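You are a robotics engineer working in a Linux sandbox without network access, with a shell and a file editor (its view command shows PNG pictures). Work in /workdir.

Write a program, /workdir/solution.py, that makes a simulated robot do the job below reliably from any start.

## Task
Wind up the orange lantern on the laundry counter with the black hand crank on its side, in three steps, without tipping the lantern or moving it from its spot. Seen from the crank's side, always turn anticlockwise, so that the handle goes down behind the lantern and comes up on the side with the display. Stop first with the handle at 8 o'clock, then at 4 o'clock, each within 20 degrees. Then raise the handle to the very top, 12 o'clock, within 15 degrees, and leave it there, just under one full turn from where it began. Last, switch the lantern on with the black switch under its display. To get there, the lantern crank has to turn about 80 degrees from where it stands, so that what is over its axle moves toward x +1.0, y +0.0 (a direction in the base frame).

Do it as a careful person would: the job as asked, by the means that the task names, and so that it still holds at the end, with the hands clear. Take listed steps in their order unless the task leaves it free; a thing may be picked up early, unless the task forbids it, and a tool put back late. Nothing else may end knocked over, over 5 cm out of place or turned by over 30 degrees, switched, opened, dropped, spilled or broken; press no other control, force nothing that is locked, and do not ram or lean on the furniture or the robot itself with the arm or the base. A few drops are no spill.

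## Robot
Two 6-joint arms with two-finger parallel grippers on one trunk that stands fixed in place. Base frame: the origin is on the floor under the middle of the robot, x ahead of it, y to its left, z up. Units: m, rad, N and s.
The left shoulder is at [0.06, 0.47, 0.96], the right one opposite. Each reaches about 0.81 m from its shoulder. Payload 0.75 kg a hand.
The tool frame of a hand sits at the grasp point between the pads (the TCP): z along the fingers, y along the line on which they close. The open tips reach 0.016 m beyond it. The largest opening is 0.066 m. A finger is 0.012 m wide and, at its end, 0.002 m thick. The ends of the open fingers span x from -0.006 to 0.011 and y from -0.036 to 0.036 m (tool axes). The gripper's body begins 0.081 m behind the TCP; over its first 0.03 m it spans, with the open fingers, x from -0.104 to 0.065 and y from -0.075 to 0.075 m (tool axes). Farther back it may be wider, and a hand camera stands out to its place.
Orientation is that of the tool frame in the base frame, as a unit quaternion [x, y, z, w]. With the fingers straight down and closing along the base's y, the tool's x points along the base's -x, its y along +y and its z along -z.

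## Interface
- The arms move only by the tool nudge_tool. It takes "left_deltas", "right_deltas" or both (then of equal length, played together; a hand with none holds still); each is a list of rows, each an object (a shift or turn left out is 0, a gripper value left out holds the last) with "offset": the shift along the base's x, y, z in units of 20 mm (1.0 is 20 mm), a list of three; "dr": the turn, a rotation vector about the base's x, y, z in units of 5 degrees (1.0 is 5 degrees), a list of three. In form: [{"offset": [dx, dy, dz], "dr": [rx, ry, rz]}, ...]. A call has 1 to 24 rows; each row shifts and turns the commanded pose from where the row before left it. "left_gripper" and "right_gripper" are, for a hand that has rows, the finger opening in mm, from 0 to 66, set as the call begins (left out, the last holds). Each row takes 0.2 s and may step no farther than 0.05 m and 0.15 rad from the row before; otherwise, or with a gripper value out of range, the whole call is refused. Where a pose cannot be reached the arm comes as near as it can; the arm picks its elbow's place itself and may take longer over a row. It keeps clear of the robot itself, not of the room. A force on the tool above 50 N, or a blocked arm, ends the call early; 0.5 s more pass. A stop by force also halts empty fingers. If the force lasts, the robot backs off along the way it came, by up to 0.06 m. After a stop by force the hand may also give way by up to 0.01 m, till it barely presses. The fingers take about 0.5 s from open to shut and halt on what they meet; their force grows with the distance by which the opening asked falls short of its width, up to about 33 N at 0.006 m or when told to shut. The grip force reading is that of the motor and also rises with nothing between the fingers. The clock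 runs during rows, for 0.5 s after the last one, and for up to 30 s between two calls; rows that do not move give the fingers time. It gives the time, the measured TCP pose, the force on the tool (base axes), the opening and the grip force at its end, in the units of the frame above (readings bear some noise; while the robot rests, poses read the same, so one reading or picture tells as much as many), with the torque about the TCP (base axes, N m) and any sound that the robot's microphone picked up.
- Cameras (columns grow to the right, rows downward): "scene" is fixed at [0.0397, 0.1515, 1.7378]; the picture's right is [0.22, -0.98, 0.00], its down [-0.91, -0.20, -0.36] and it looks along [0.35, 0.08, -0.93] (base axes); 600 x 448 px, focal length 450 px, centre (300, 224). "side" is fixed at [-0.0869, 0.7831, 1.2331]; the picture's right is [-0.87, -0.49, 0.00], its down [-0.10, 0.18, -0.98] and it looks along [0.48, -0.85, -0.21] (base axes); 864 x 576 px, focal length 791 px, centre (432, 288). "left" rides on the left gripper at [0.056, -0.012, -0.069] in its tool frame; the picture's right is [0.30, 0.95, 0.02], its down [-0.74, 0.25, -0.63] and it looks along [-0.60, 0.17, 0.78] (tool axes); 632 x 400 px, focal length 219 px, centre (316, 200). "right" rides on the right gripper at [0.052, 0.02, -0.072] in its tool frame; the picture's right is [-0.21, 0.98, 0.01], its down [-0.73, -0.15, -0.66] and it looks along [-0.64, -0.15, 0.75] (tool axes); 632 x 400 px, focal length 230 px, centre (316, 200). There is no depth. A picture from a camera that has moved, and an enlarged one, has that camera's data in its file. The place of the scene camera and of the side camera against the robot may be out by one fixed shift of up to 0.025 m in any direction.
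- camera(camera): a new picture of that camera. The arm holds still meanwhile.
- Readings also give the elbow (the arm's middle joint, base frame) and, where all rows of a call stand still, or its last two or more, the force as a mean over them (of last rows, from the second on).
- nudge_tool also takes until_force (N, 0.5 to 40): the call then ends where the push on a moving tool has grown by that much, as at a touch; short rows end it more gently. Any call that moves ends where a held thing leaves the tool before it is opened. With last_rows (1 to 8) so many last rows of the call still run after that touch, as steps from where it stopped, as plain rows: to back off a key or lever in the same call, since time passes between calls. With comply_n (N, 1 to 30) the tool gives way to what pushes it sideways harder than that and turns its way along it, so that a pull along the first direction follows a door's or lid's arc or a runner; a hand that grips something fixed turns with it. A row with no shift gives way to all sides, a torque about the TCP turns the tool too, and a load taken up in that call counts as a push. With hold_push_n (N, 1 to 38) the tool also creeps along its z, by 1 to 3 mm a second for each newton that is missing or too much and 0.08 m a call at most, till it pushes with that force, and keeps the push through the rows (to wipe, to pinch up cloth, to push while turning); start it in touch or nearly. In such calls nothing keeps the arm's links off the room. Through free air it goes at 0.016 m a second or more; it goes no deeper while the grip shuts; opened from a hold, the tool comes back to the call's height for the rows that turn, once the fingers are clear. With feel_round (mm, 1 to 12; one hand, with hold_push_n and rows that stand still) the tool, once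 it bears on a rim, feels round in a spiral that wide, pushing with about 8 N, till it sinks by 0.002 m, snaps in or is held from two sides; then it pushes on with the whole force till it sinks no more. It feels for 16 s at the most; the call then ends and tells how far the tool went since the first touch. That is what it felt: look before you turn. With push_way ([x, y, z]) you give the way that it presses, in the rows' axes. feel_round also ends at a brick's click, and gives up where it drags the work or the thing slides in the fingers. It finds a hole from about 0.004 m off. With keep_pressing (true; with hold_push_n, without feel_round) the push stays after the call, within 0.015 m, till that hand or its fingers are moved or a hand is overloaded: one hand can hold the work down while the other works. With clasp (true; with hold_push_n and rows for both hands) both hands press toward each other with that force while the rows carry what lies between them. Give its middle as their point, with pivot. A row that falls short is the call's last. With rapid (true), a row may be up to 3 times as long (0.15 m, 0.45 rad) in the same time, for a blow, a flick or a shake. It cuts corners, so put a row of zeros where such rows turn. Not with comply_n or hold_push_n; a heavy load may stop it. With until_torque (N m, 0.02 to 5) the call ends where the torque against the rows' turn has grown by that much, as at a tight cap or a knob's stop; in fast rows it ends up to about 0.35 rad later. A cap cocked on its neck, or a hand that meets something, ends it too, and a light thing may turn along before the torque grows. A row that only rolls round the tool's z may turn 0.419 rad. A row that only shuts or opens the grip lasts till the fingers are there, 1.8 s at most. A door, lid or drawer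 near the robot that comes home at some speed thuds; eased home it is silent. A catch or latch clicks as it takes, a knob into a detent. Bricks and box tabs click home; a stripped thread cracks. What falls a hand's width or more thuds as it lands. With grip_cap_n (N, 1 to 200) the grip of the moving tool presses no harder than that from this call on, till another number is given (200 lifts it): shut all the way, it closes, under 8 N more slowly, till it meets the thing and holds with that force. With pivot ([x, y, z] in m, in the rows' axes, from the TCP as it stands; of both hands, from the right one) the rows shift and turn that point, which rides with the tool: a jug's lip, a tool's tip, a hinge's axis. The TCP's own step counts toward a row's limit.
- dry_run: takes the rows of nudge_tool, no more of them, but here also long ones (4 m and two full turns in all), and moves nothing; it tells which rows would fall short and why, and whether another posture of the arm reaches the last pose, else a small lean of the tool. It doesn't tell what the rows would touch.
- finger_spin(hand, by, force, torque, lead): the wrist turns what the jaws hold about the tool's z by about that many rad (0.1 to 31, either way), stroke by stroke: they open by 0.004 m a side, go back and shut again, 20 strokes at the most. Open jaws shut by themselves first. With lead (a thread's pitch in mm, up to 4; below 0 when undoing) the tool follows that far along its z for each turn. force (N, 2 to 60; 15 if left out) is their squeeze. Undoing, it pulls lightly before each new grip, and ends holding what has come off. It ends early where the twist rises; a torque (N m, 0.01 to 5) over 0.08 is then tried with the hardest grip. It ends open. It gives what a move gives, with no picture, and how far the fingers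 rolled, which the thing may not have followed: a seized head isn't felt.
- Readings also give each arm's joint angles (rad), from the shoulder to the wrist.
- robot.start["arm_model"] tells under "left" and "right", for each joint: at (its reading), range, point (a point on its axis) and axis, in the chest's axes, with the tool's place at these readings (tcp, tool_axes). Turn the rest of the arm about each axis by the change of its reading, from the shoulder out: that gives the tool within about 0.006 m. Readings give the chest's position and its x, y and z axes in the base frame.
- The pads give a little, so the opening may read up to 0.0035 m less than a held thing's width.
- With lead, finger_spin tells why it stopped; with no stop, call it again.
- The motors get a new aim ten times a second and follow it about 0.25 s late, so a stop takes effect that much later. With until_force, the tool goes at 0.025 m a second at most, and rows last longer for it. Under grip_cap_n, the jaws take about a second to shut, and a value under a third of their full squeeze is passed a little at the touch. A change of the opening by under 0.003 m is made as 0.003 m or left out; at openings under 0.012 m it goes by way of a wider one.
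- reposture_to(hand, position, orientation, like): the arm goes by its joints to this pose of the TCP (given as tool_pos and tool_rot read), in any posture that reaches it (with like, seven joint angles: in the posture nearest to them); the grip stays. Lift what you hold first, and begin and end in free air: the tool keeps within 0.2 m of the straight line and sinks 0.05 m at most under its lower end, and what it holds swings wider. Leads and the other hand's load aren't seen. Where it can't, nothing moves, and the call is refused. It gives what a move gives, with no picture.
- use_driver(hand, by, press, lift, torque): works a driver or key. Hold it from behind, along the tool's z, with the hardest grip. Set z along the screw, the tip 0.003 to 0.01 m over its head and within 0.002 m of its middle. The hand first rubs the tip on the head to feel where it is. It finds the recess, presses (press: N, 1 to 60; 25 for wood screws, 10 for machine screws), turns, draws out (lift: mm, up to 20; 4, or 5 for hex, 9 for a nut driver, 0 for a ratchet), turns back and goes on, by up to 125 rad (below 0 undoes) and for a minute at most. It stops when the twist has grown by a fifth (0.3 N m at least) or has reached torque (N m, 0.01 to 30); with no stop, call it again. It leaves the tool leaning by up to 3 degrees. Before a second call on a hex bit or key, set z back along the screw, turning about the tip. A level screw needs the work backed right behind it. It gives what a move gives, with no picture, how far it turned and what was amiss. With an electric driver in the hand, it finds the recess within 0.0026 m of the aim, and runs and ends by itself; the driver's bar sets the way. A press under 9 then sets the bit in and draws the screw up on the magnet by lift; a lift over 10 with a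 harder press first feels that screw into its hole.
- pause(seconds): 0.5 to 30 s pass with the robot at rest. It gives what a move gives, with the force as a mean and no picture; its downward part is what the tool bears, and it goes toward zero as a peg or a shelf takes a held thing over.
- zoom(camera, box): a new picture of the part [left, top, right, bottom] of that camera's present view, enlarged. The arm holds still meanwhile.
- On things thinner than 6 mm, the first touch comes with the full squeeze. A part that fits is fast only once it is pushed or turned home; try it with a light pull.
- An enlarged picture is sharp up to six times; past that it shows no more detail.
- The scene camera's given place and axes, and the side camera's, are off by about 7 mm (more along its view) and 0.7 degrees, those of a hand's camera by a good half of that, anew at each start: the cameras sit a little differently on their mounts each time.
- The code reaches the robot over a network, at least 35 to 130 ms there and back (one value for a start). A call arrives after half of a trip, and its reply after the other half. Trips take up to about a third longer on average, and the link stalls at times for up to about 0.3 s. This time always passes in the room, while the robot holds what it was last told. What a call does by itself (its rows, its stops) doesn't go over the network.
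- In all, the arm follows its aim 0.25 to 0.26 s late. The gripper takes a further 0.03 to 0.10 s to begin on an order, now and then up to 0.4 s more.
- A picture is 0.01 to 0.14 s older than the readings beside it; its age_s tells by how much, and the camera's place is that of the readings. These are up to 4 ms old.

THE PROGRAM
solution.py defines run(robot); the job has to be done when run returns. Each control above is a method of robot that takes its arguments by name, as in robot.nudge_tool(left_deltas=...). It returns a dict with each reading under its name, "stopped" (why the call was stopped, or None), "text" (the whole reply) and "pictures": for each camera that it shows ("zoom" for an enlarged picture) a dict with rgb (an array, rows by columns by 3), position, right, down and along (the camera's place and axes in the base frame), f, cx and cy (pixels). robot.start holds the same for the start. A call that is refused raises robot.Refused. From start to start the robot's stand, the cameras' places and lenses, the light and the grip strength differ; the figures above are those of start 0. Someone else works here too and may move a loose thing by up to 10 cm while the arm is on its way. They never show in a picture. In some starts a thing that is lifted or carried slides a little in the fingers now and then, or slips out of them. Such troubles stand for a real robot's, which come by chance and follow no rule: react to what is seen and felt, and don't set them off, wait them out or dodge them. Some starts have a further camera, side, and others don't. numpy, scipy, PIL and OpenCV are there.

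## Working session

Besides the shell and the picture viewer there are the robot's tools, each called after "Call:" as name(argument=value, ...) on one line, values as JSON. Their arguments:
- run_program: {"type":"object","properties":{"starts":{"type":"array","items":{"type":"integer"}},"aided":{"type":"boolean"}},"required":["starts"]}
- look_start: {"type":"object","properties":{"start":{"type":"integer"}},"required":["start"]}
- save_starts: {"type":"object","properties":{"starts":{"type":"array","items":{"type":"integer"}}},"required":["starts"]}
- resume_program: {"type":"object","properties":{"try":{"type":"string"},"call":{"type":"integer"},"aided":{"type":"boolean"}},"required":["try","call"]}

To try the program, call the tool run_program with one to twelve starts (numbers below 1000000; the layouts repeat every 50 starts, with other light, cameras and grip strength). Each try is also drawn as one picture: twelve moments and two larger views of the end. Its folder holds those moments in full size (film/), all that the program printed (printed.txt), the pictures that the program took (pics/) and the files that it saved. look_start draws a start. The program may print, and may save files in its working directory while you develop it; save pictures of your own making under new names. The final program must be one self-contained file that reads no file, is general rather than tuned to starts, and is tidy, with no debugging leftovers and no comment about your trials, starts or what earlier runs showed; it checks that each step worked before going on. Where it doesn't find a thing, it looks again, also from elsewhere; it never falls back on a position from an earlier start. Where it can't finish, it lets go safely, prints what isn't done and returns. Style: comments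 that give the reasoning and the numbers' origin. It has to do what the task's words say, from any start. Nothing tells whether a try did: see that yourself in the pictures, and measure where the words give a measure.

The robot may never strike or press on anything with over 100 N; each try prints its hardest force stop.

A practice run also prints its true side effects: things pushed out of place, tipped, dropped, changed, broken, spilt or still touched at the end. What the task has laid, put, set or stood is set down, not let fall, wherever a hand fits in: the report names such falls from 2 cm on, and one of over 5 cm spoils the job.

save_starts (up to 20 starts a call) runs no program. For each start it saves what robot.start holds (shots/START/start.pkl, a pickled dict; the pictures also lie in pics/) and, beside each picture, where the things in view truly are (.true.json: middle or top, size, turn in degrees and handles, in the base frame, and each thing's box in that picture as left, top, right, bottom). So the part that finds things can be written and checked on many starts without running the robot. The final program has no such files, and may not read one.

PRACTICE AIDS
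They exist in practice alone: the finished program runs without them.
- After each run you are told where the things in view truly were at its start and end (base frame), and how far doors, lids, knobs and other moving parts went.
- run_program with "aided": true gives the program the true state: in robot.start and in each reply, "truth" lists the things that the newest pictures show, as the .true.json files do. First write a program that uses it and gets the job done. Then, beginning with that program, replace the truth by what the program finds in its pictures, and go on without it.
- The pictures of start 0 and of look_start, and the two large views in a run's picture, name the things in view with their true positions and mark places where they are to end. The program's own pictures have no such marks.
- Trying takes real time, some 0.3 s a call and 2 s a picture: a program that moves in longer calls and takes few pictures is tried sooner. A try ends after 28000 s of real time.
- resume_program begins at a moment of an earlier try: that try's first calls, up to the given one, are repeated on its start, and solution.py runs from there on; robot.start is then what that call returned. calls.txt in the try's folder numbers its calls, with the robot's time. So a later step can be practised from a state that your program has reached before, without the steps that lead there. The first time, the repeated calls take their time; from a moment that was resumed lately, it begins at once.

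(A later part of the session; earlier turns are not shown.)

View /workdir/pics/m_scene.png

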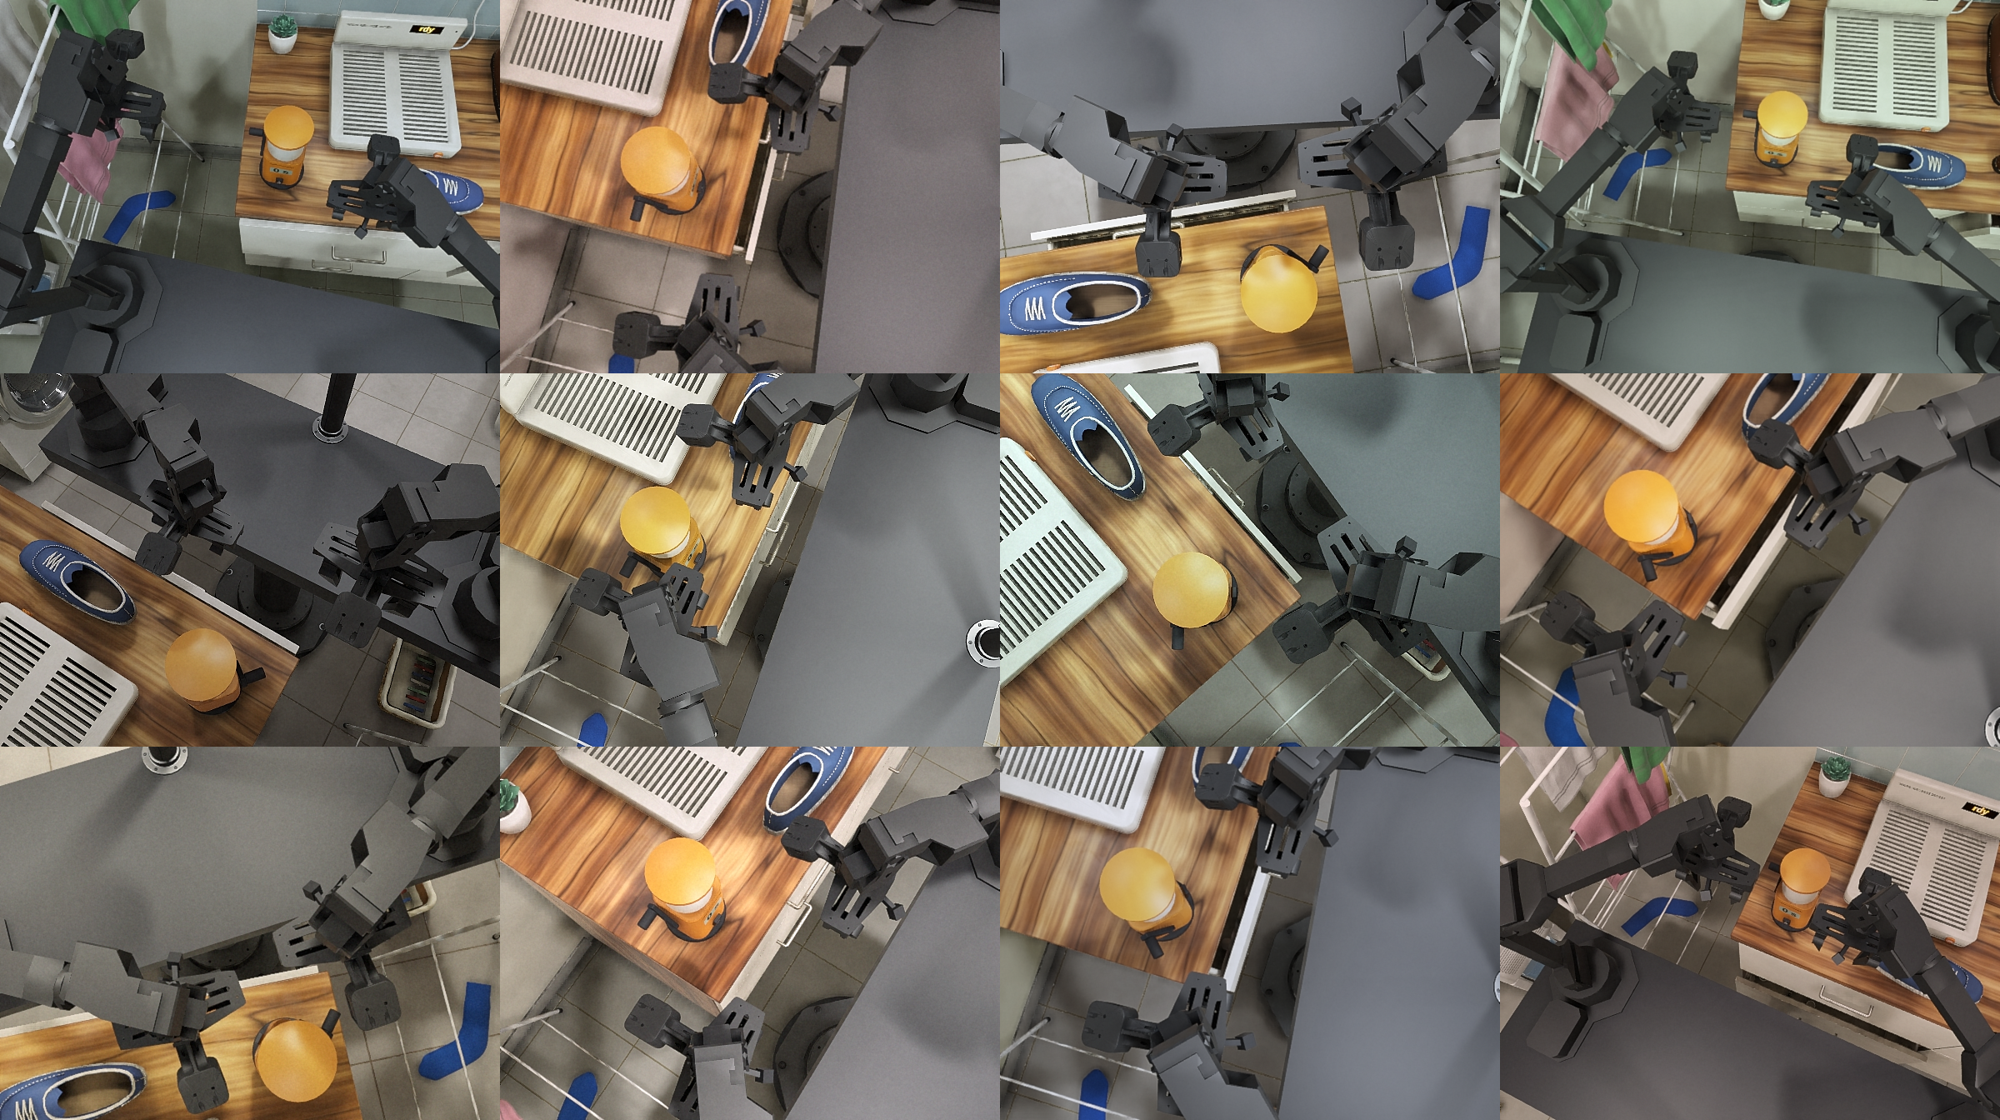

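View /workdir/pics/m_side.png

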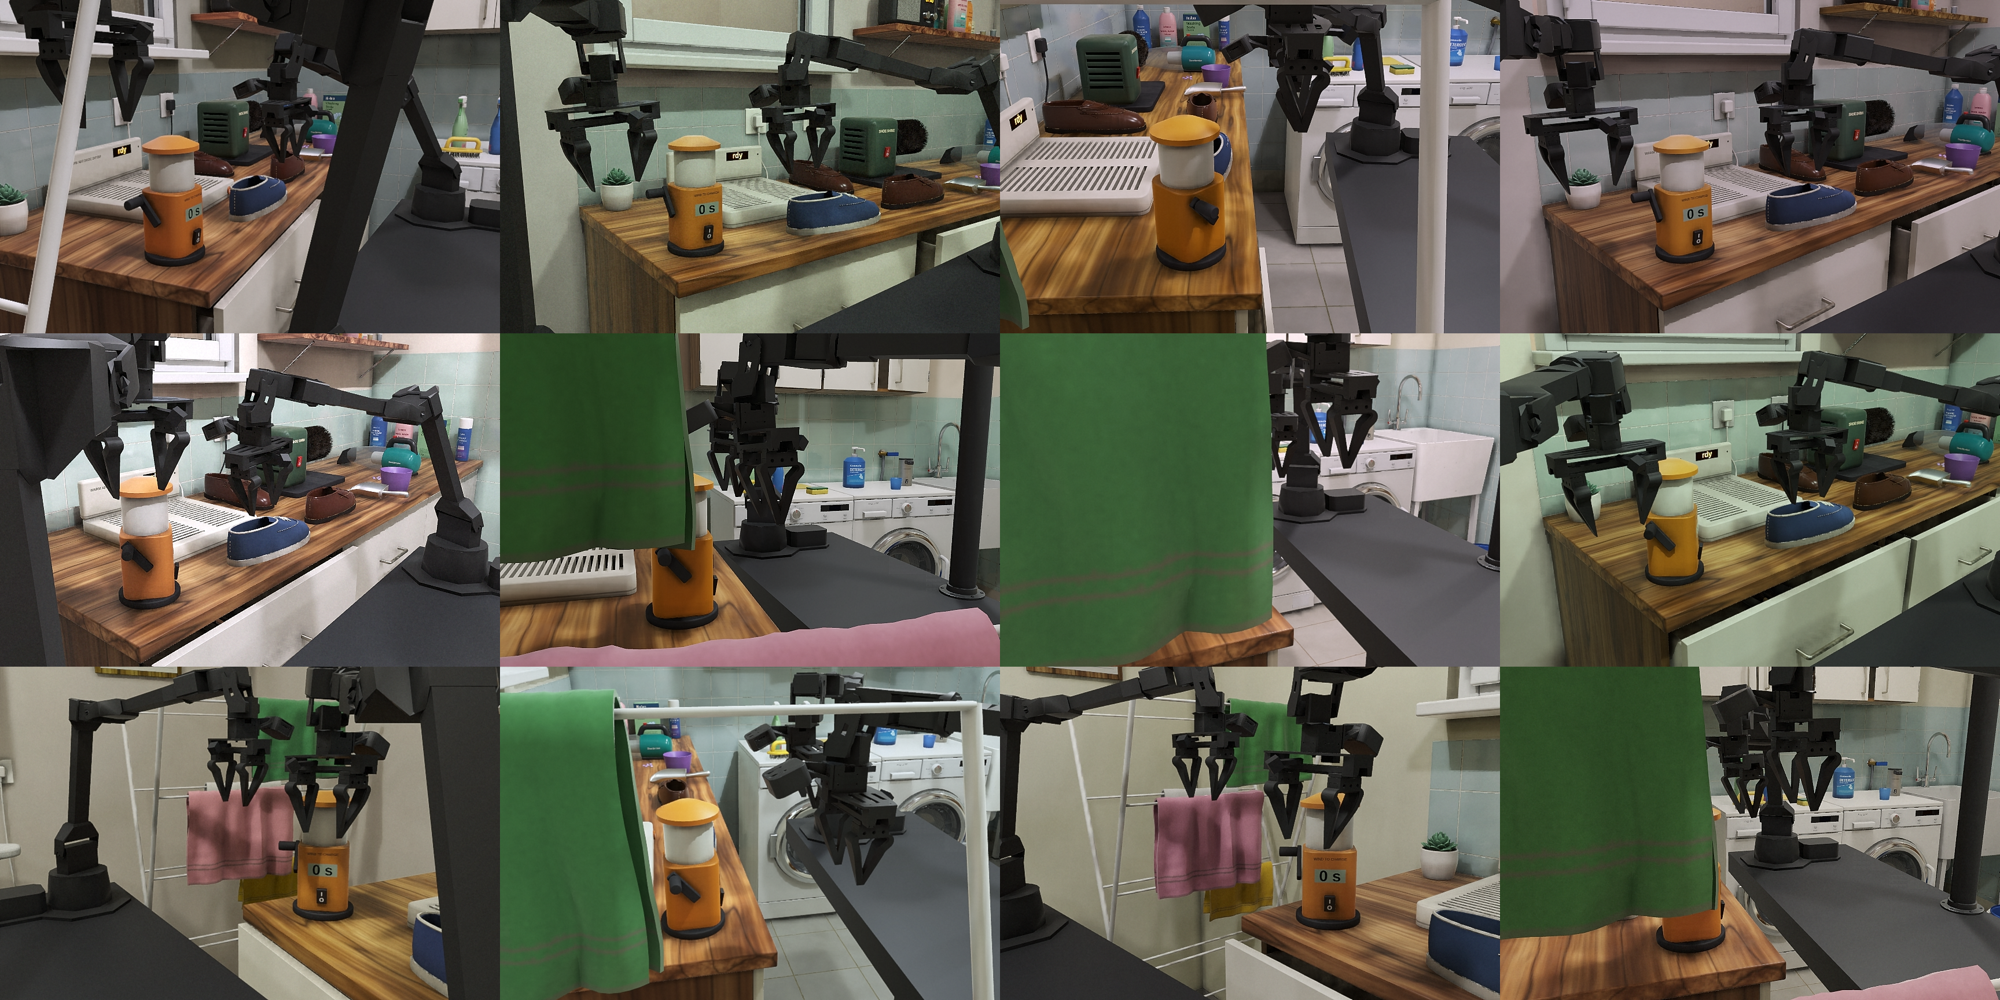

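```bash
cd /workdir; cat > solution.py <<'E'
import numpy as np, pickle
def proj(p,X):
    d=np.array(X)-np.array(p['position'])
    z=d@p['along']
    return np.array([p['cx']+p['f']*(d@p['right'])/z,p['cy']+p['f']*(d@p['down'])/z]),z
def run(robot):
    s=robot.start
    tr=s['truth']
    print(type(tr)); print(tr)
    th={t['name']:t for t in (tr['things'] if isinstance(tr,dict) else tr)}
    L=th['wind-up lantern']
    for cam in ('scene','side'):
        p=s['pictures'][cam]
        for X,r in ((L['centre'],0.13),(th['lantern crank']['centre'],0.05),(np.array(s['left_tool_pos'])+[0,0,0.08],0.15)):
            u,z=proj(p,X); h=p['f']*r/z
            H,W=p['rgb'].shape[:2]
            box=[int(max(0,u[0]-h*W/H)),int(max(0,u[1]-h)),int(min(W,u[0]+h*W/H)),int(min(H,u[1]+h))]
            try:
                o=robot.zoom(camera=cam,box=box)
                q=o['pictures']['zoom']; print(box,q['rgb'].shape,{k:v for k,v in q.items() if k!='rgb'},o['text'])
            except robot.Refused as e: print(e)
E
```

```text
(no output)
```

Call:
run_program(starts=[10,9,3], aided=true)

```text
start 10: the program ran to its end; ended at 1 s after 6 calls; force stops 0; side effects: none; picture: runs/003_start10/film.png
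truly, at the start (base frame, m): lantern crank middle [0.421, 0.05, 0.989], turned to 40.0 degrees (shut 0.0, open 360.0); lantern switch middle [0.404, -0.042, 0.928], turned to -10.0 degrees (shut -10.0, open 10.0); wind-up lantern middle [0.443, -0.011, 0.994], turned -51.0 degrees; canvas shoe middle [0.388, -0.348, 0.92], turned -9.0 degrees; hand towel middle [0.566, 0.462, 0.945], its own corners [[0.393, 0.458, 0.827], [0.714, 0.434, 0.816], [0.728, 0.448, 0.848], [0.416, 0.502, 0.828]], 12% lying open; tea towel middle [0.692, 0.364, 1.197], its own corners [[0.548, 0.376, 1.094], [0.819, 0.333, 1.103], [0.831, 0.361, 1.096], [0.561, 0.394, 1.105]], 12% lying open
truly, at the end (base frame, m): lantern crank middle [0.421, 0.05, 0.989], turned to 40.0 degrees (shut 0.0, open 360.0); lantern switch middle [0.404, -0.042, 0.928], turned to -10.0 degrees (shut -10.0, open 10.0); wind-up lantern middle [0.443, -0.011, 0.994], turned -51.0 degrees; canvas shoe middle [0.388, -0.348, 0.92], turned -9.0 degrees; hand towel middle [0.566, 0.462, 0.945], its own corners [[0.393, 0.458, 0.827], [0.714, 0.434, 0.816], [0.728, 0.448, 0.848], [0.416, 0.502, 0.828]], 12% lying open; tea towel middle [0.692, 0.364, 1.197], its own corners [[0.548, 0.376, 1.094], [0.819, 0.333, 1.103], [0.831, 0.361, 1.096], [0.561, 0.394, 1.105]], 12% lying open
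truly, parts that move: lantern crank turns from 0 (shut) to 360 (open) degrees: 40 at the start, 40 to 40 on the way, 40 at the end; lantern switch turns from -10 (shut) to 10 (open) degrees: -10 at the start, -10 to -10 on the way, -10 at the end
ame': 'hand towel', 'centre': [0.566, 0.462, 0.945], 'corners': [[0.732, 0.461, 1.062], [0.413, 0.501, 0.889], [0.393, 0.458, 0.827], [0.73, 0.43, 1.067]], 'top_z': 1.07, 'own_corners': [[0.393, 0.458, 0.827], [0.714, 0.434, 0.816], [0.728, 0.448, 0.848], [0.416, 0.502, 0.828]], 'lies_open': 0.12}, {'name': 'tea towel', 'centre': [0.692, 0.364, 1.197], 'corners': [[0.832, 0.364, 1.226], [0.563, 0.398, 1.209], [0.547, 0.374, 1.12], [0.826, 0.333, 1.285]], 'top_z': 1.304, 'own_corners': [[0.548, 0.376, 1.094], [0.819, 0.333, 1.103], [0.831, 0.361, 1.096], [0.561, 0.394, 1.105]], 'lies_open': 0.12}]
[42, 94, 318, 300] (448, 600, 3) {'position': array([0.2723, 0.0896, 1.7605]), 'right': array([-0.9843, -0.1763,  0.    ]), 'down': array([-0.1749,  0.9769, -0.1228]), 'along': array([ 0.0217, -0.1209, -0.9924]), 'f': 1337.9, 'cx': 560.9, 'cy': 282.7, 'age_s': 0.099} 2.17 times; it has an f, cx and cy of its own
[135, 208, 242, 287] (448, 600, 3) {'position': array([0.2723, 0.0896, 1.7605]), 'right': array([-0.9843, -0.1763,  0.    ]), 'down': array([-0.1749,  0.9769, -0.1228]), 'along': array([ 0.0217, -0.1209, -0.9924]), 'f': 3451.0, 'cx': 925.2, 'cy': 92.2, 'age_s': 0.066} 5.61 times; it has an f, cx and cy of its own
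[19, 210, 462, 448] (448, 600, 3) {'position': array([0.2723, 0.0896, 1.7605]), 'right': array([-0.9843, -0.1763,  0.    ]), 'down': array([-0.1749,  0.9769, -0.1228]), 'along': array([ 0.0217, -0.1209, -0.9924]), 'f': 833.5, 'cx': 380.6, 'cy': 144.6, 'age_s': 0.089} 1.35 times; it has an f, cx and cy of its own
[367, 205, 751, 461] (576, 864, 3) {'position': array([-0.195 , -0.4871,  1.1699]), 'right': array([ 0.7203, -0.6937,  0.    ]), 'down': array([-0.1121, -0.1164, -0.9869]), 'along': array([ 0.6846,  0.7108, -0.1616]), 'f': 1780.4, 'cx': 146.2, 'cy': 186.8, 'age_s': 0.118} 2.25 times; it has an f, cx and cy of its own
[428, 285, 570, 380] (576, 864, 3) {'position': array([-0.195 , -0.4871,  1.1699]), 'right': array([ 0.7203, -0.6937,  0.    ]), 'down': array([-0.1121, -0.1164, -0.9869]), 'along': array([ 0.6846,  0.7108, -0.1616]), 'f': 4797.6, 'cx': 25.8, 'cy': 18.2, 'age_s': 0.094} 6.06 times; it has an f, cx and cy of its own
[126, 0, 566, 286] (576, 864, 3) {'position': array([-0.195 , -0.4871,  1.1699]), 'right': array([ 0.7203, -0.6937,  0.    ]), 'down': array([-0.1121, -0.1164, -0.9869]), 'along': array([ 0.6846,  0.7108, -0.1616]), 'f': 1553.8, 'cx': 600.9, 'cy': 565.5, 'age_s': 0.071} 1.96 times; it has an f, cx and cy of its own

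start 9: the program ran to its end; ended at 1 s after 6 calls; force stops 0; side effects: none; picture: runs/003_start9/film.png
truly, at the start (base frame, m): lantern crank middle [0.525, 0.051, 0.982], turned to 40.0 degrees (shut 0.0, open 360.0); lantern switch middle [0.455, -0.011, 0.921], turned to -10.0 degrees (shut -10.0, open 10.0); wind-up lantern middle [0.504, -0.01, 0.987], turned -89.0 degrees; canvas shoe middle [0.471, -0.35, 0.913], turned -3.0 degrees; hand towel middle [0.557, 0.474, 0.938], its own corners [[0.385, 0.451, 0.82], [0.707, 0.463, 0.809], [0.719, 0.479, 0.841], [0.403, 0.497, 0.821]], 12% lying open; shoe dryer button middle [0.573, -0.388, 0.896], slid to -0.0 (shut 0.0, open 0.003)
truly, at the end (base frame, m): lantern crank middle [0.525, 0.051, 0.982], turned to 40.0 degrees (shut 0.0, open 360.0); lantern switch middle [0.455, -0.011, 0.921], turned to -10.0 degrees (shut -10.0, open 10.0); wind-up lantern middle [0.504, -0.01, 0.987], turned -89.0 degrees; canvas shoe middle [0.471, -0.35, 0.913], turned -3.0 degrees; hand towel middle [0.557, 0.474, 0.938], its own corners [[0.385, 0.451, 0.82], [0.707, 0.463, 0.809], [0.719, 0.479, 0.841], [0.403, 0.497, 0.821]], 12% lying open; shoe dryer button middle [0.573, -0.388, 0.896], slid to -0.0 (shut 0.0, open 0.003)
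truly, parts that move: lantern crank turns from 0 (shut) to 360 (open) degrees: 40 at the start, 40 to 40 on the way, 40 at the end; lantern switch turns from -10 (shut) to 10 (open) degrees: -10 at the start, -10 to -10 on the way, -10 at the end; shoe dryer button slides from 0 (shut) to 3 (open) mm: -0 at the start, -0 to -0 on the way, -0 at the end
 'centre': [0.471, -0.35, 0.913], 'size': [0.096, 0.277, 0.074], 'yaw': -3.0, 'tilt': 0, 'foot_top_z': [0.876, 0.95]}, {'name': 'hand towel', 'centre': [0.557, 0.474, 0.938], 'corners': [[0.722, 0.492, 1.055], [0.4, 0.496, 0.882], [0.385, 0.451, 0.82], [0.724, 0.461, 1.06]], 'top_z': 1.063, 'own_corners': [[0.385, 0.451, 0.82], [0.707, 0.463, 0.809], [0.719, 0.479, 0.841], [0.403, 0.497, 0.821]], 'lies_open': 0.12}, {'name': 'shoe dryer button', 'centre': [0.573, -0.388, 0.896], 'handles': [[0.571, -0.388, 0.896]], 'moves': 'slides', 'axis': [1.0, 0.0, 0.0], 'now': -0.0, 'shut_open': [0.0, 0.003]}]
[88, 77, 349, 272] (448, 600, 3) {'position': array([0.2718, 0.1487, 1.7669]), 'right': array([-0.838 , -0.5457,  0.    ]), 'down': array([-0.5299,  0.8136, -0.2392]), 'along': array([ 0.1305, -0.2005, -0.971 ]), 'f': 1413.9, 'cx': 487.2, 'cy': 337.7, 'age_s': 0.092} 2.30 times; it has an f, cx and cy of its own
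[129, 166, 230, 242] (448, 600, 3) {'position': array([0.2718, 0.1487, 1.7669]), 'right': array([-0.838 , -0.5457,  0.    ]), 'down': array([-0.5299,  0.8136, -0.2392]), 'along': array([ 0.1305, -0.2005, -0.971 ]), 'f': 3627.8, 'cx': 1010.3, 'cy': 341.9, 'age_s': 0.116} 5.90 times; it has an f, cx and cy of its own
[49, 229, 459, 448] (448, 600, 3) {'position': array([0.2718, 0.1487, 1.7669]), 'right': array([-0.838 , -0.5457,  0.    ]), 'down': array([-0.5299,  0.8136, -0.2392]), 'along': array([ 0.1305, -0.2005, -0.971 ]), 'f': 900.6, 'cx': 367.3, 'cy': 120.2, 'age_s': 0.082} 1.46 times; it has an f, cx and cy of its own
[105, 208, 512, 479] (576, 864, 3) {'position': array([0.5176, 0.6834, 1.3236]), 'right': array([-0.9819,  0.1896,  0.    ]), 'down': array([ 0.0716,  0.3708, -0.926 ]), 'along': array([-0.1756, -0.9092, -0.3776]), 'f': 1679.8, 'cx': 694.2, 'cy': 170.2, 'age_s': 0.054} 2.12 times; it has an f, cx and cy of its own
[204, 324, 373, 437] (576, 864, 3) {'position': array([0.5176, 0.6834, 1.3236]), 'right': array([-0.9819,  0.1896,  0.    ]), 'down': array([ 0.0716,  0.3708, -0.926 ]), 'along': array([-0.1756, -0.9092, -0.3776]), 'f': 4033.4, 'cx': 1163.5, 'cy': -183.5, 'age_s': 0.088} 5.10 times; it has an f, cx and cy of its own
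[273, 27, 864, 448] (576, 864, 3) {'position': array([0.5176, 0.6834, 1.3236]), 'right': array([-0.9819,  0.1896,  0.    ]), 'down': array([ 0.0716,  0.3708, -0.926 ]), 'along': array([-0.1756, -0.9092, -0.3776]), 'f': 1082.6, 'cx': 273.0, 'cy': 357.1, 'age_s': 0.054} 1.37 times; it has an f, cx and cy of its own

start 3: the program ran to its end; ended at 1 s after 6 calls; force stops 0; side effects: none; picture: runs/003_start3/film.png
truly, at the start (base frame, m): lantern crank middle [0.478, 0.138, 0.984], turned to 40.0 degrees (shut 0.0, open 360.0); lantern switch middle [0.406, 0.079, 0.923], turned to -10.0 degrees (shut -10.0, open 10.0); wind-up lantern middle [0.455, 0.078, 0.989], turned -91.0 degrees; canvas shoe middle [0.448, -0.257, 0.915], turned 0.0 degrees; hand towel middle [0.49, 0.571, 0.939], its own corners [[0.32, 0.538, 0.822], [0.641, 0.568, 0.811], [0.652, 0.584, 0.843], [0.336, 0.586, 0.823]], 12% lying open; tea towel middle [0.63, 0.495, 1.192], its own corners [[0.487, 0.484, 1.089], [0.76, 0.486, 1.098], [0.768, 0.516, 1.09], [0.496, 0.504, 1.1]], 12% lying open; shoe dryer button middle [0.552, -0.289, 0.898], slid to -0.0 (shut 0.0, open 0.003)
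truly, at the end (base frame, m): lantern crank middle [0.478, 0.138, 0.984], turned to 40.0 degrees (shut 0.0, open 360.0); lantern switch middle [0.406, 0.079, 0.923], turned to -10.0 degrees (shut -10.0, open 10.0); wind-up lantern middle [0.455, 0.078, 0.989], turned -91.0 degrees; canvas shoe middle [0.448, -0.257, 0.915], turned 0.0 degrees; hand towel middle [0.49, 0.571, 0.939], its own corners [[0.32, 0.538, 0.822], [0.641, 0.568, 0.811], [0.652, 0.584, 0.843], [0.336, 0.586, 0.823]], 12% lying open; tea towel middle [0.63, 0.495, 1.192], its own corners [[0.487, 0.484, 1.089], [0.76, 0.486, 1.098], [0.768, 0.516, 1.09], [0.496, 0.504, 1.1]], 12% lying open; shoe dryer button middle [0.552, -0.289, 0.898], slid to -0.0 (shut 0.0, open 0.003)
truly, parts that move: lantern crank turns from 0 (shut) to 360 (open) degrees: 40 at the start, 40 to 40 on the way, 40 at the end; lantern switch turns from -10 (shut) to 10 (open) degrees: -10 at the start, -10 to -10 on the way, -10 at the end; shoe dryer button slides from 0 (shut) to 3 (open) mm: -0 at the start, -0 to -0 on the way, -0 at the end
s': [[0.32, 0.538, 0.822], [0.641, 0.568, 0.811], [0.652, 0.584, 0.843], [0.336, 0.586, 0.823]], 'lies_open': 0.12}, {'name': 'tea towel', 'centre': [0.63, 0.495, 1.192], 'corners': [[0.769, 0.518, 1.221], [0.498, 0.508, 1.204], [0.486, 0.481, 1.114], [0.768, 0.487, 1.28]], 'top_z': 1.299, 'own_corners': [[0.487, 0.484, 1.089], [0.76, 0.486, 1.098], [0.768, 0.516, 1.09], [0.496, 0.504, 1.1]], 'lies_open': 0.12}, {'name': 'shoe dryer button', 'centre': [0.552, -0.289, 0.898], 'handles': [[0.55, -0.289, 0.898]], 'moves': 'slides', 'axis': [1.0, 0.06, 0.0], 'now': -0.0, 'shut_open': [0.0, 0.003]}]
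[251, 94, 436, 231] (448, 600, 3) {'position': array([0.1431, 0.1129, 1.7638]), 'right': array([ 0.156 , -0.9878,  0.    ]), 'down': array([-0.961 , -0.1517, -0.2313]), 'along': array([ 0.2285,  0.0361, -0.9729]), 'f': 1414.8, 'cx': 158.9, 'cy': 423.5, 'age_s': 0.099} 3.24 times; it has an f, cx and cy of its own
[279, 122, 349, 174] (448, 600, 3) {'position': array([0.1431, 0.1129, 1.7638]), 'right': array([ 0.156 , -0.9878,  0.    ]), 'down': array([-0.961 , -0.1517, -0.2313]), 'along': array([ 0.2285,  0.0361, -0.9729]), 'f': 3739.0, 'cx': 180.0, 'cy': 875.4, 'age_s': 0.056} 8.57 times; it has an f, cx and cy of its own
[94, 47, 358, 244] (448, 600, 3) {'position': array([0.1431, 0.1129, 1.7638]), 'right': array([ 0.156 , -0.9878,  0.    ]), 'down': array([-0.961 , -0.1517, -0.2313]), 'along': array([ 0.2285,  0.0361, -0.9729]), 'f': 991.4, 'cx': 468.2, 'cy': 402.4, 'age_s': 0.08} 2.27 times; it has an f, cx and cy of its own
[147, 216, 504, 454] (576, 864, 3) {'position': array([-0.2755,  0.4857,  1.2356]), 'right': array([-0.6034, -0.7974,  0.    ]), 'down': array([-0.1814,  0.1373, -0.9738]), 'along': array([ 0.7765, -0.5876, -0.2275]), 'f': 1915.0, 'cx': 689.7, 'cy': 174.3, 'age_s': 0.078} 2.42 times; it has an f, cx and cy of its own
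[196, 297, 336, 391] (576, 864, 3) {'position': array([-0.2755,  0.4857,  1.2356]), 'right': array([-0.6034, -0.7974,  0.    ]), 'down': array([-0.1814,  0.1373, -0.9738]), 'along': array([ 0.7765, -0.5876, -0.2275]), 'f': 4848.7, 'cx': 1449.2, 'cy': -55.1, 'age_s': 0.111} 6.13 times; it has an f, cx and cy of its own
[0, 35, 430, 390] (576, 864, 3) {'position': array([-0.2755,  0.4857,  1.2356]), 'right': array([-0.6034, -0.7974,  0.    ]), 'down': array([-0.1814,  0.1373, -0.9738]), 'along': array([ 0.7765, -0.5876, -0.2275]), 'f': 1283.9, 'cx': 700.9, 'cy': 410.5, 'age_s': 0.078} 1.62 times; it has an f, cx and cy of its own
```

```bash
cd /workdir; ls runs/003_start10 runs/003_start10/*/; cat > mont.py <<'E'
import sys
from PIL import Image
out,n,W=sys.argv[1],int(sys.argv[2]),int(sys.argv[3])
ims=[Image.open(f).convert('RGB') for f in sys.argv[4:]]
w=max(i.size[0] for i in ims);h=max(i.size[1] for i in ims)
M=Image.new('RGB',(w*n,h*((len(ims)+n-1)//n)))
for i,im in enumerate(ims): M.paste(im,(i%n*w,i//n*h))
M.thumbnail((W,W),Image.LANCZOS);M.save(out)
E
python3 mont.py pics/a.png 2 1728 runs/003_start10/pics/004*.png runs/003_start9/pics/004*.png runs/003_start3/pics/005*.png runs/003_start10/pics/006*.png
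```

```text
runs/003_start10:
calls.txt
film
film.png
pics
printed.txt
solution.py

runs/003_start10/film/:
00_0s.png
01_0s.png
02_0s.png
03_0s.png
04_0s.png
05_0s.png
06_1s.png
07_1s.png
08_1s.png
09_1s.png
10_1s.png
11_1s.png

runs/003_start10/pics/:
000_left.json
000_left.png
000_right.json
000_right.png
000_scene.json
000_scene.png
000_side.json
000_side.png
001_zoom.json
001_zoom.png
002_zoom.json
002_zoom.png
003_zoom.json
003_zoom.png
004_zoom.json
004_zoom.png
005_zoom.json
005_zoom.png
006_zoom.json
006_zoom.png
```

View /workdir/pics/a.png

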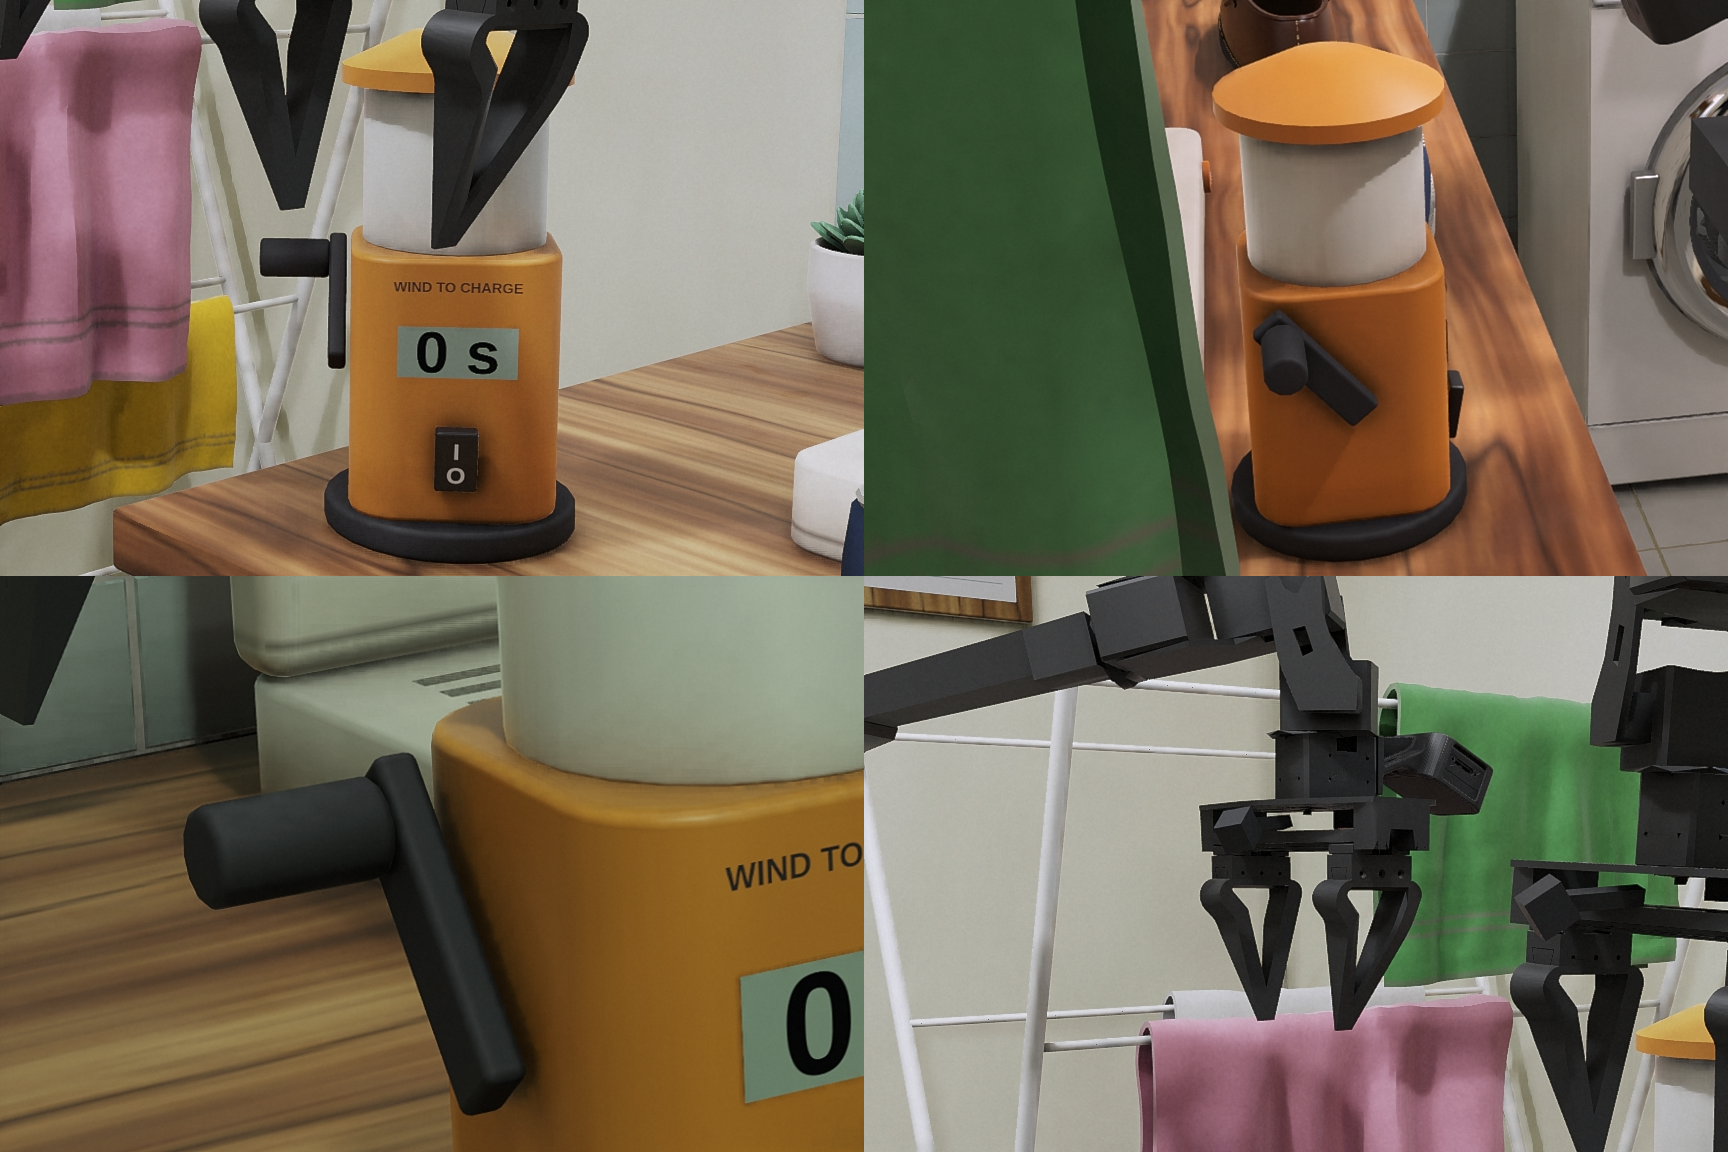

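```bash
cd /workdir; cat > c1.py <<'E'
import pickle,numpy as np
from scipy.spatial.transform import Rotation as Rot
np.set_printoptions(precision=3,suppress=True,linewidth=200)
for s in range(0,30):
    d=pickle.load(open(f'shots/{s}/start.pkl','rb'))
    o=[]
    for h in ('left','right'):
        p=d['pictures'][h];R=Rot.from_quat(d[h+'_tool_rot']).as_matrix()
        o+=[R.T@(p['position']-d[h+'_tool_pos']),R.T@p['along'],p['f']]
    print(s,*o,[d['pictures'][c]['rgb'].shape[:2] for c in d['pictures']] if s<3 else '', d['pictures']['scene']['along'])
E
python3 c1.py; python3 mont.py pics/a.png 4 2000 $(for s in 1 2 3 4 5 6 7 8 12 13 15 20; do echo shots/$s/pics/000_left.png; done); python3 mont.py pics/b.png 4 2000 $(for s in 12 13 15 16 17 20 23 24 25 26 27 28; do echo shots/$s/pics/000_scene.png; done)
```

```text
0 [ 0.055 -0.013 -0.069] [-0.602  0.172  0.78 ] 218.8 [ 0.051  0.019 -0.071] [-0.645 -0.153  0.749] 229.8 [(448, 600), (400, 632), (400, 632), (576, 864)] [ 0.347  0.077 -0.935]
1 [ 0.053 -0.014 -0.07 ] [-0.56   0.215  0.8  ] 208.6 [ 0.051  0.013 -0.069] [-0.555 -0.127  0.822] 194.5 [(448, 600), (400, 632), (400, 632), (576, 864)] [ 0.025 -0.172 -0.985]
2 [ 0.054 -0.016 -0.07 ] [-0.574  0.184  0.798] 221.2 [ 0.047  0.015 -0.07 ] [-0.554 -0.203  0.807] 213.2 [(448, 600), (400, 632), (400, 632), (576, 864)] [-0.068  0.004 -0.998]
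3 [ 0.052 -0.01  -0.07 ] [-0.528  0.076  0.846] 217.4 [ 0.048  0.006 -0.07 ] [-0.618 -0.208  0.758] 226.7  [ 0.229  0.036 -0.973]
4 [ 0.054 -0.018 -0.072] [-0.617  0.099  0.78 ] 206.0 [ 0.047  0.011 -0.068] [-0.606 -0.227  0.763] 215.7  [-0.327 -0.182 -0.927]
5 [ 0.051 -0.012 -0.068] [-0.553  0.136  0.822] 198.1 [ 0.051  0.02  -0.068] [-0.603 -0.208  0.77 ] 206.7  [ 0.072 -0.198 -0.978]
6 [ 0.052 -0.016 -0.066] [-0.619  0.132  0.775] 208.1 [ 0.053  0.009 -0.067] [-0.518 -0.171  0.838] 222.9  [-0.049 -0.068 -0.997]
7 [ 0.046 -0.008 -0.068] [-0.558  0.121  0.821] 229.2 [ 0.044  0.011 -0.068] [-0.639 -0.165  0.751] 190.3  [ 0.076 -0.106 -0.992]
8 [ 0.057 -0.009 -0.069] [-0.517  0.195  0.833] 212.7 [ 0.05   0.018 -0.07 ] [-0.544 -0.148  0.826] 201.2  [-0.165  0.054 -0.985]
9 [ 0.047 -0.017 -0.069] [-0.522  0.147  0.84 ] 206.2 [ 0.05   0.007 -0.067] [-0.515 -0.116  0.849] 212.9  [ 0.131 -0.201 -0.971]
10 [ 0.045 -0.017 -0.068] [-0.542  0.158  0.825] 193.5 [ 0.046  0.008 -0.067] [-0.635 -0.146  0.759] 214.7  [ 0.022 -0.121 -0.992]
11 [ 0.056 -0.011 -0.071] [-0.591  0.205  0.78 ] 205.6 [ 0.049  0.007 -0.068] [-0.565 -0.093  0.82 ] 207.7  [ 0.317  0.14  -0.938]
12 [ 0.051 -0.02  -0.066] [-0.63   0.109  0.769] 203.9 [ 0.049  0.018 -0.068] [-0.595 -0.094  0.799] 196.1  [ 0.02  -0.124 -0.992]
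13 [ 0.056 -0.012 -0.071] [-0.551  0.134  0.823] 235.8 [ 0.052  0.007 -0.068] [-0.516 -0.146  0.844] 233.3  [-0.186 -0.301 -0.935]
14 [ 0.042 -0.018 -0.066] [-0.644  0.119  0.756] 233.1 [ 0.049  0.011 -0.071] [-0.633 -0.181  0.753] 222.4  [ 0.149 -0.079 -0.986]
15 [ 0.053 -0.008 -0.068] [-0.559  0.124  0.82 ] 190.8 [ 0.056  0.015 -0.07 ] [-0.515 -0.111  0.85 ] 212.8  [ 0.232 -0.125 -0.965]
16 [ 0.045 -0.018 -0.067] [-0.615  0.112  0.78 ] 195.2 [ 0.046  0.016 -0.068] [-0.595 -0.177  0.784] 191.9  [ 0.277 -0.203 -0.939]
17 [ 0.053 -0.009 -0.067] [-0.5    0.171  0.849] 211.2 [ 0.047  0.008 -0.067] [-0.592 -0.159  0.79 ] 233.2  [ 0.036 -0.021 -0.999]
18 [ 0.056 -0.012 -0.069] [-0.504  0.157  0.85 ] 208.9 [ 0.055  0.009 -0.071] [-0.525 -0.068  0.848] 225.0  [ 0.045 -0.156 -0.987]
19 [ 0.052 -0.019 -0.068] [-0.526  0.15   0.837] 197.8 [ 0.046  0.012 -0.066] [-0.609 -0.229  0.76 ] 190.8  [ 0.388 -0.138 -0.911]
20 [ 0.052 -0.008 -0.068] [-0.631  0.177  0.755] 220.8 [ 0.05   0.015 -0.069] [-0.546 -0.198  0.814] 213.0  [-0.174 -0.099 -0.98 ]
21 [ 0.047 -0.013 -0.065] [-0.619  0.217  0.755] 210.1 [ 0.054  0.01  -0.071] [-0.603 -0.186  0.776] 200.4  [-0.014 -0.176 -0.984]
22 [ 0.047 -0.008 -0.068] [-0.618  0.162  0.769] 216.4 [ 0.047  0.017 -0.066] [-0.628 -0.189  0.755] 235.1  [ 0.242 -0.097 -0.965]
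23 [ 0.051 -0.019 -0.07 ] [-0.557  0.153  0.816] 206.7 [ 0.054  0.016 -0.07 ] [-0.505 -0.192  0.842] 237.1  [ 0.309 -0.115 -0.944]
24 [ 0.049 -0.018 -0.067] [-0.548  0.12   0.828] 229.0 [ 0.055  0.015 -0.069] [-0.518 -0.145  0.843] 198.2  [-0.086  0.014 -0.996]
25 [ 0.051 -0.009 -0.071] [-0.554  0.173  0.814] 198.8 [ 0.045  0.016 -0.067] [-0.593 -0.224  0.774] 190.9  [ 0.05   0.19  -0.981]
26 [ 0.049 -0.014 -0.066] [-0.616  0.125  0.778] 213.5 [ 0.055  0.016 -0.071] [-0.527 -0.115  0.842] 204.8  [-0.029 -0.223 -0.974]
27 [ 0.048 -0.009 -0.066] [-0.517  0.171  0.839] 237.8 [ 0.048  0.011 -0.068] [-0.577 -0.206  0.791] 207.0  [-0.055 -0.087 -0.995]
28 [ 0.053 -0.012 -0.069] [-0.612  0.125  0.781] 238.1 [ 0.049  0.012 -0.067] [-0.609 -0.202  0.767] 226.4  [ 0.029 -0.13  -0.991]
29 [ 0.046 -0.007 -0.067] [-0.615  0.117  0.779] 225.3 [ 0.045  0.018 -0.068] [-0.533 -0.187  0.825] 195.9  [ 0.277 -0.02  -0.961]
```

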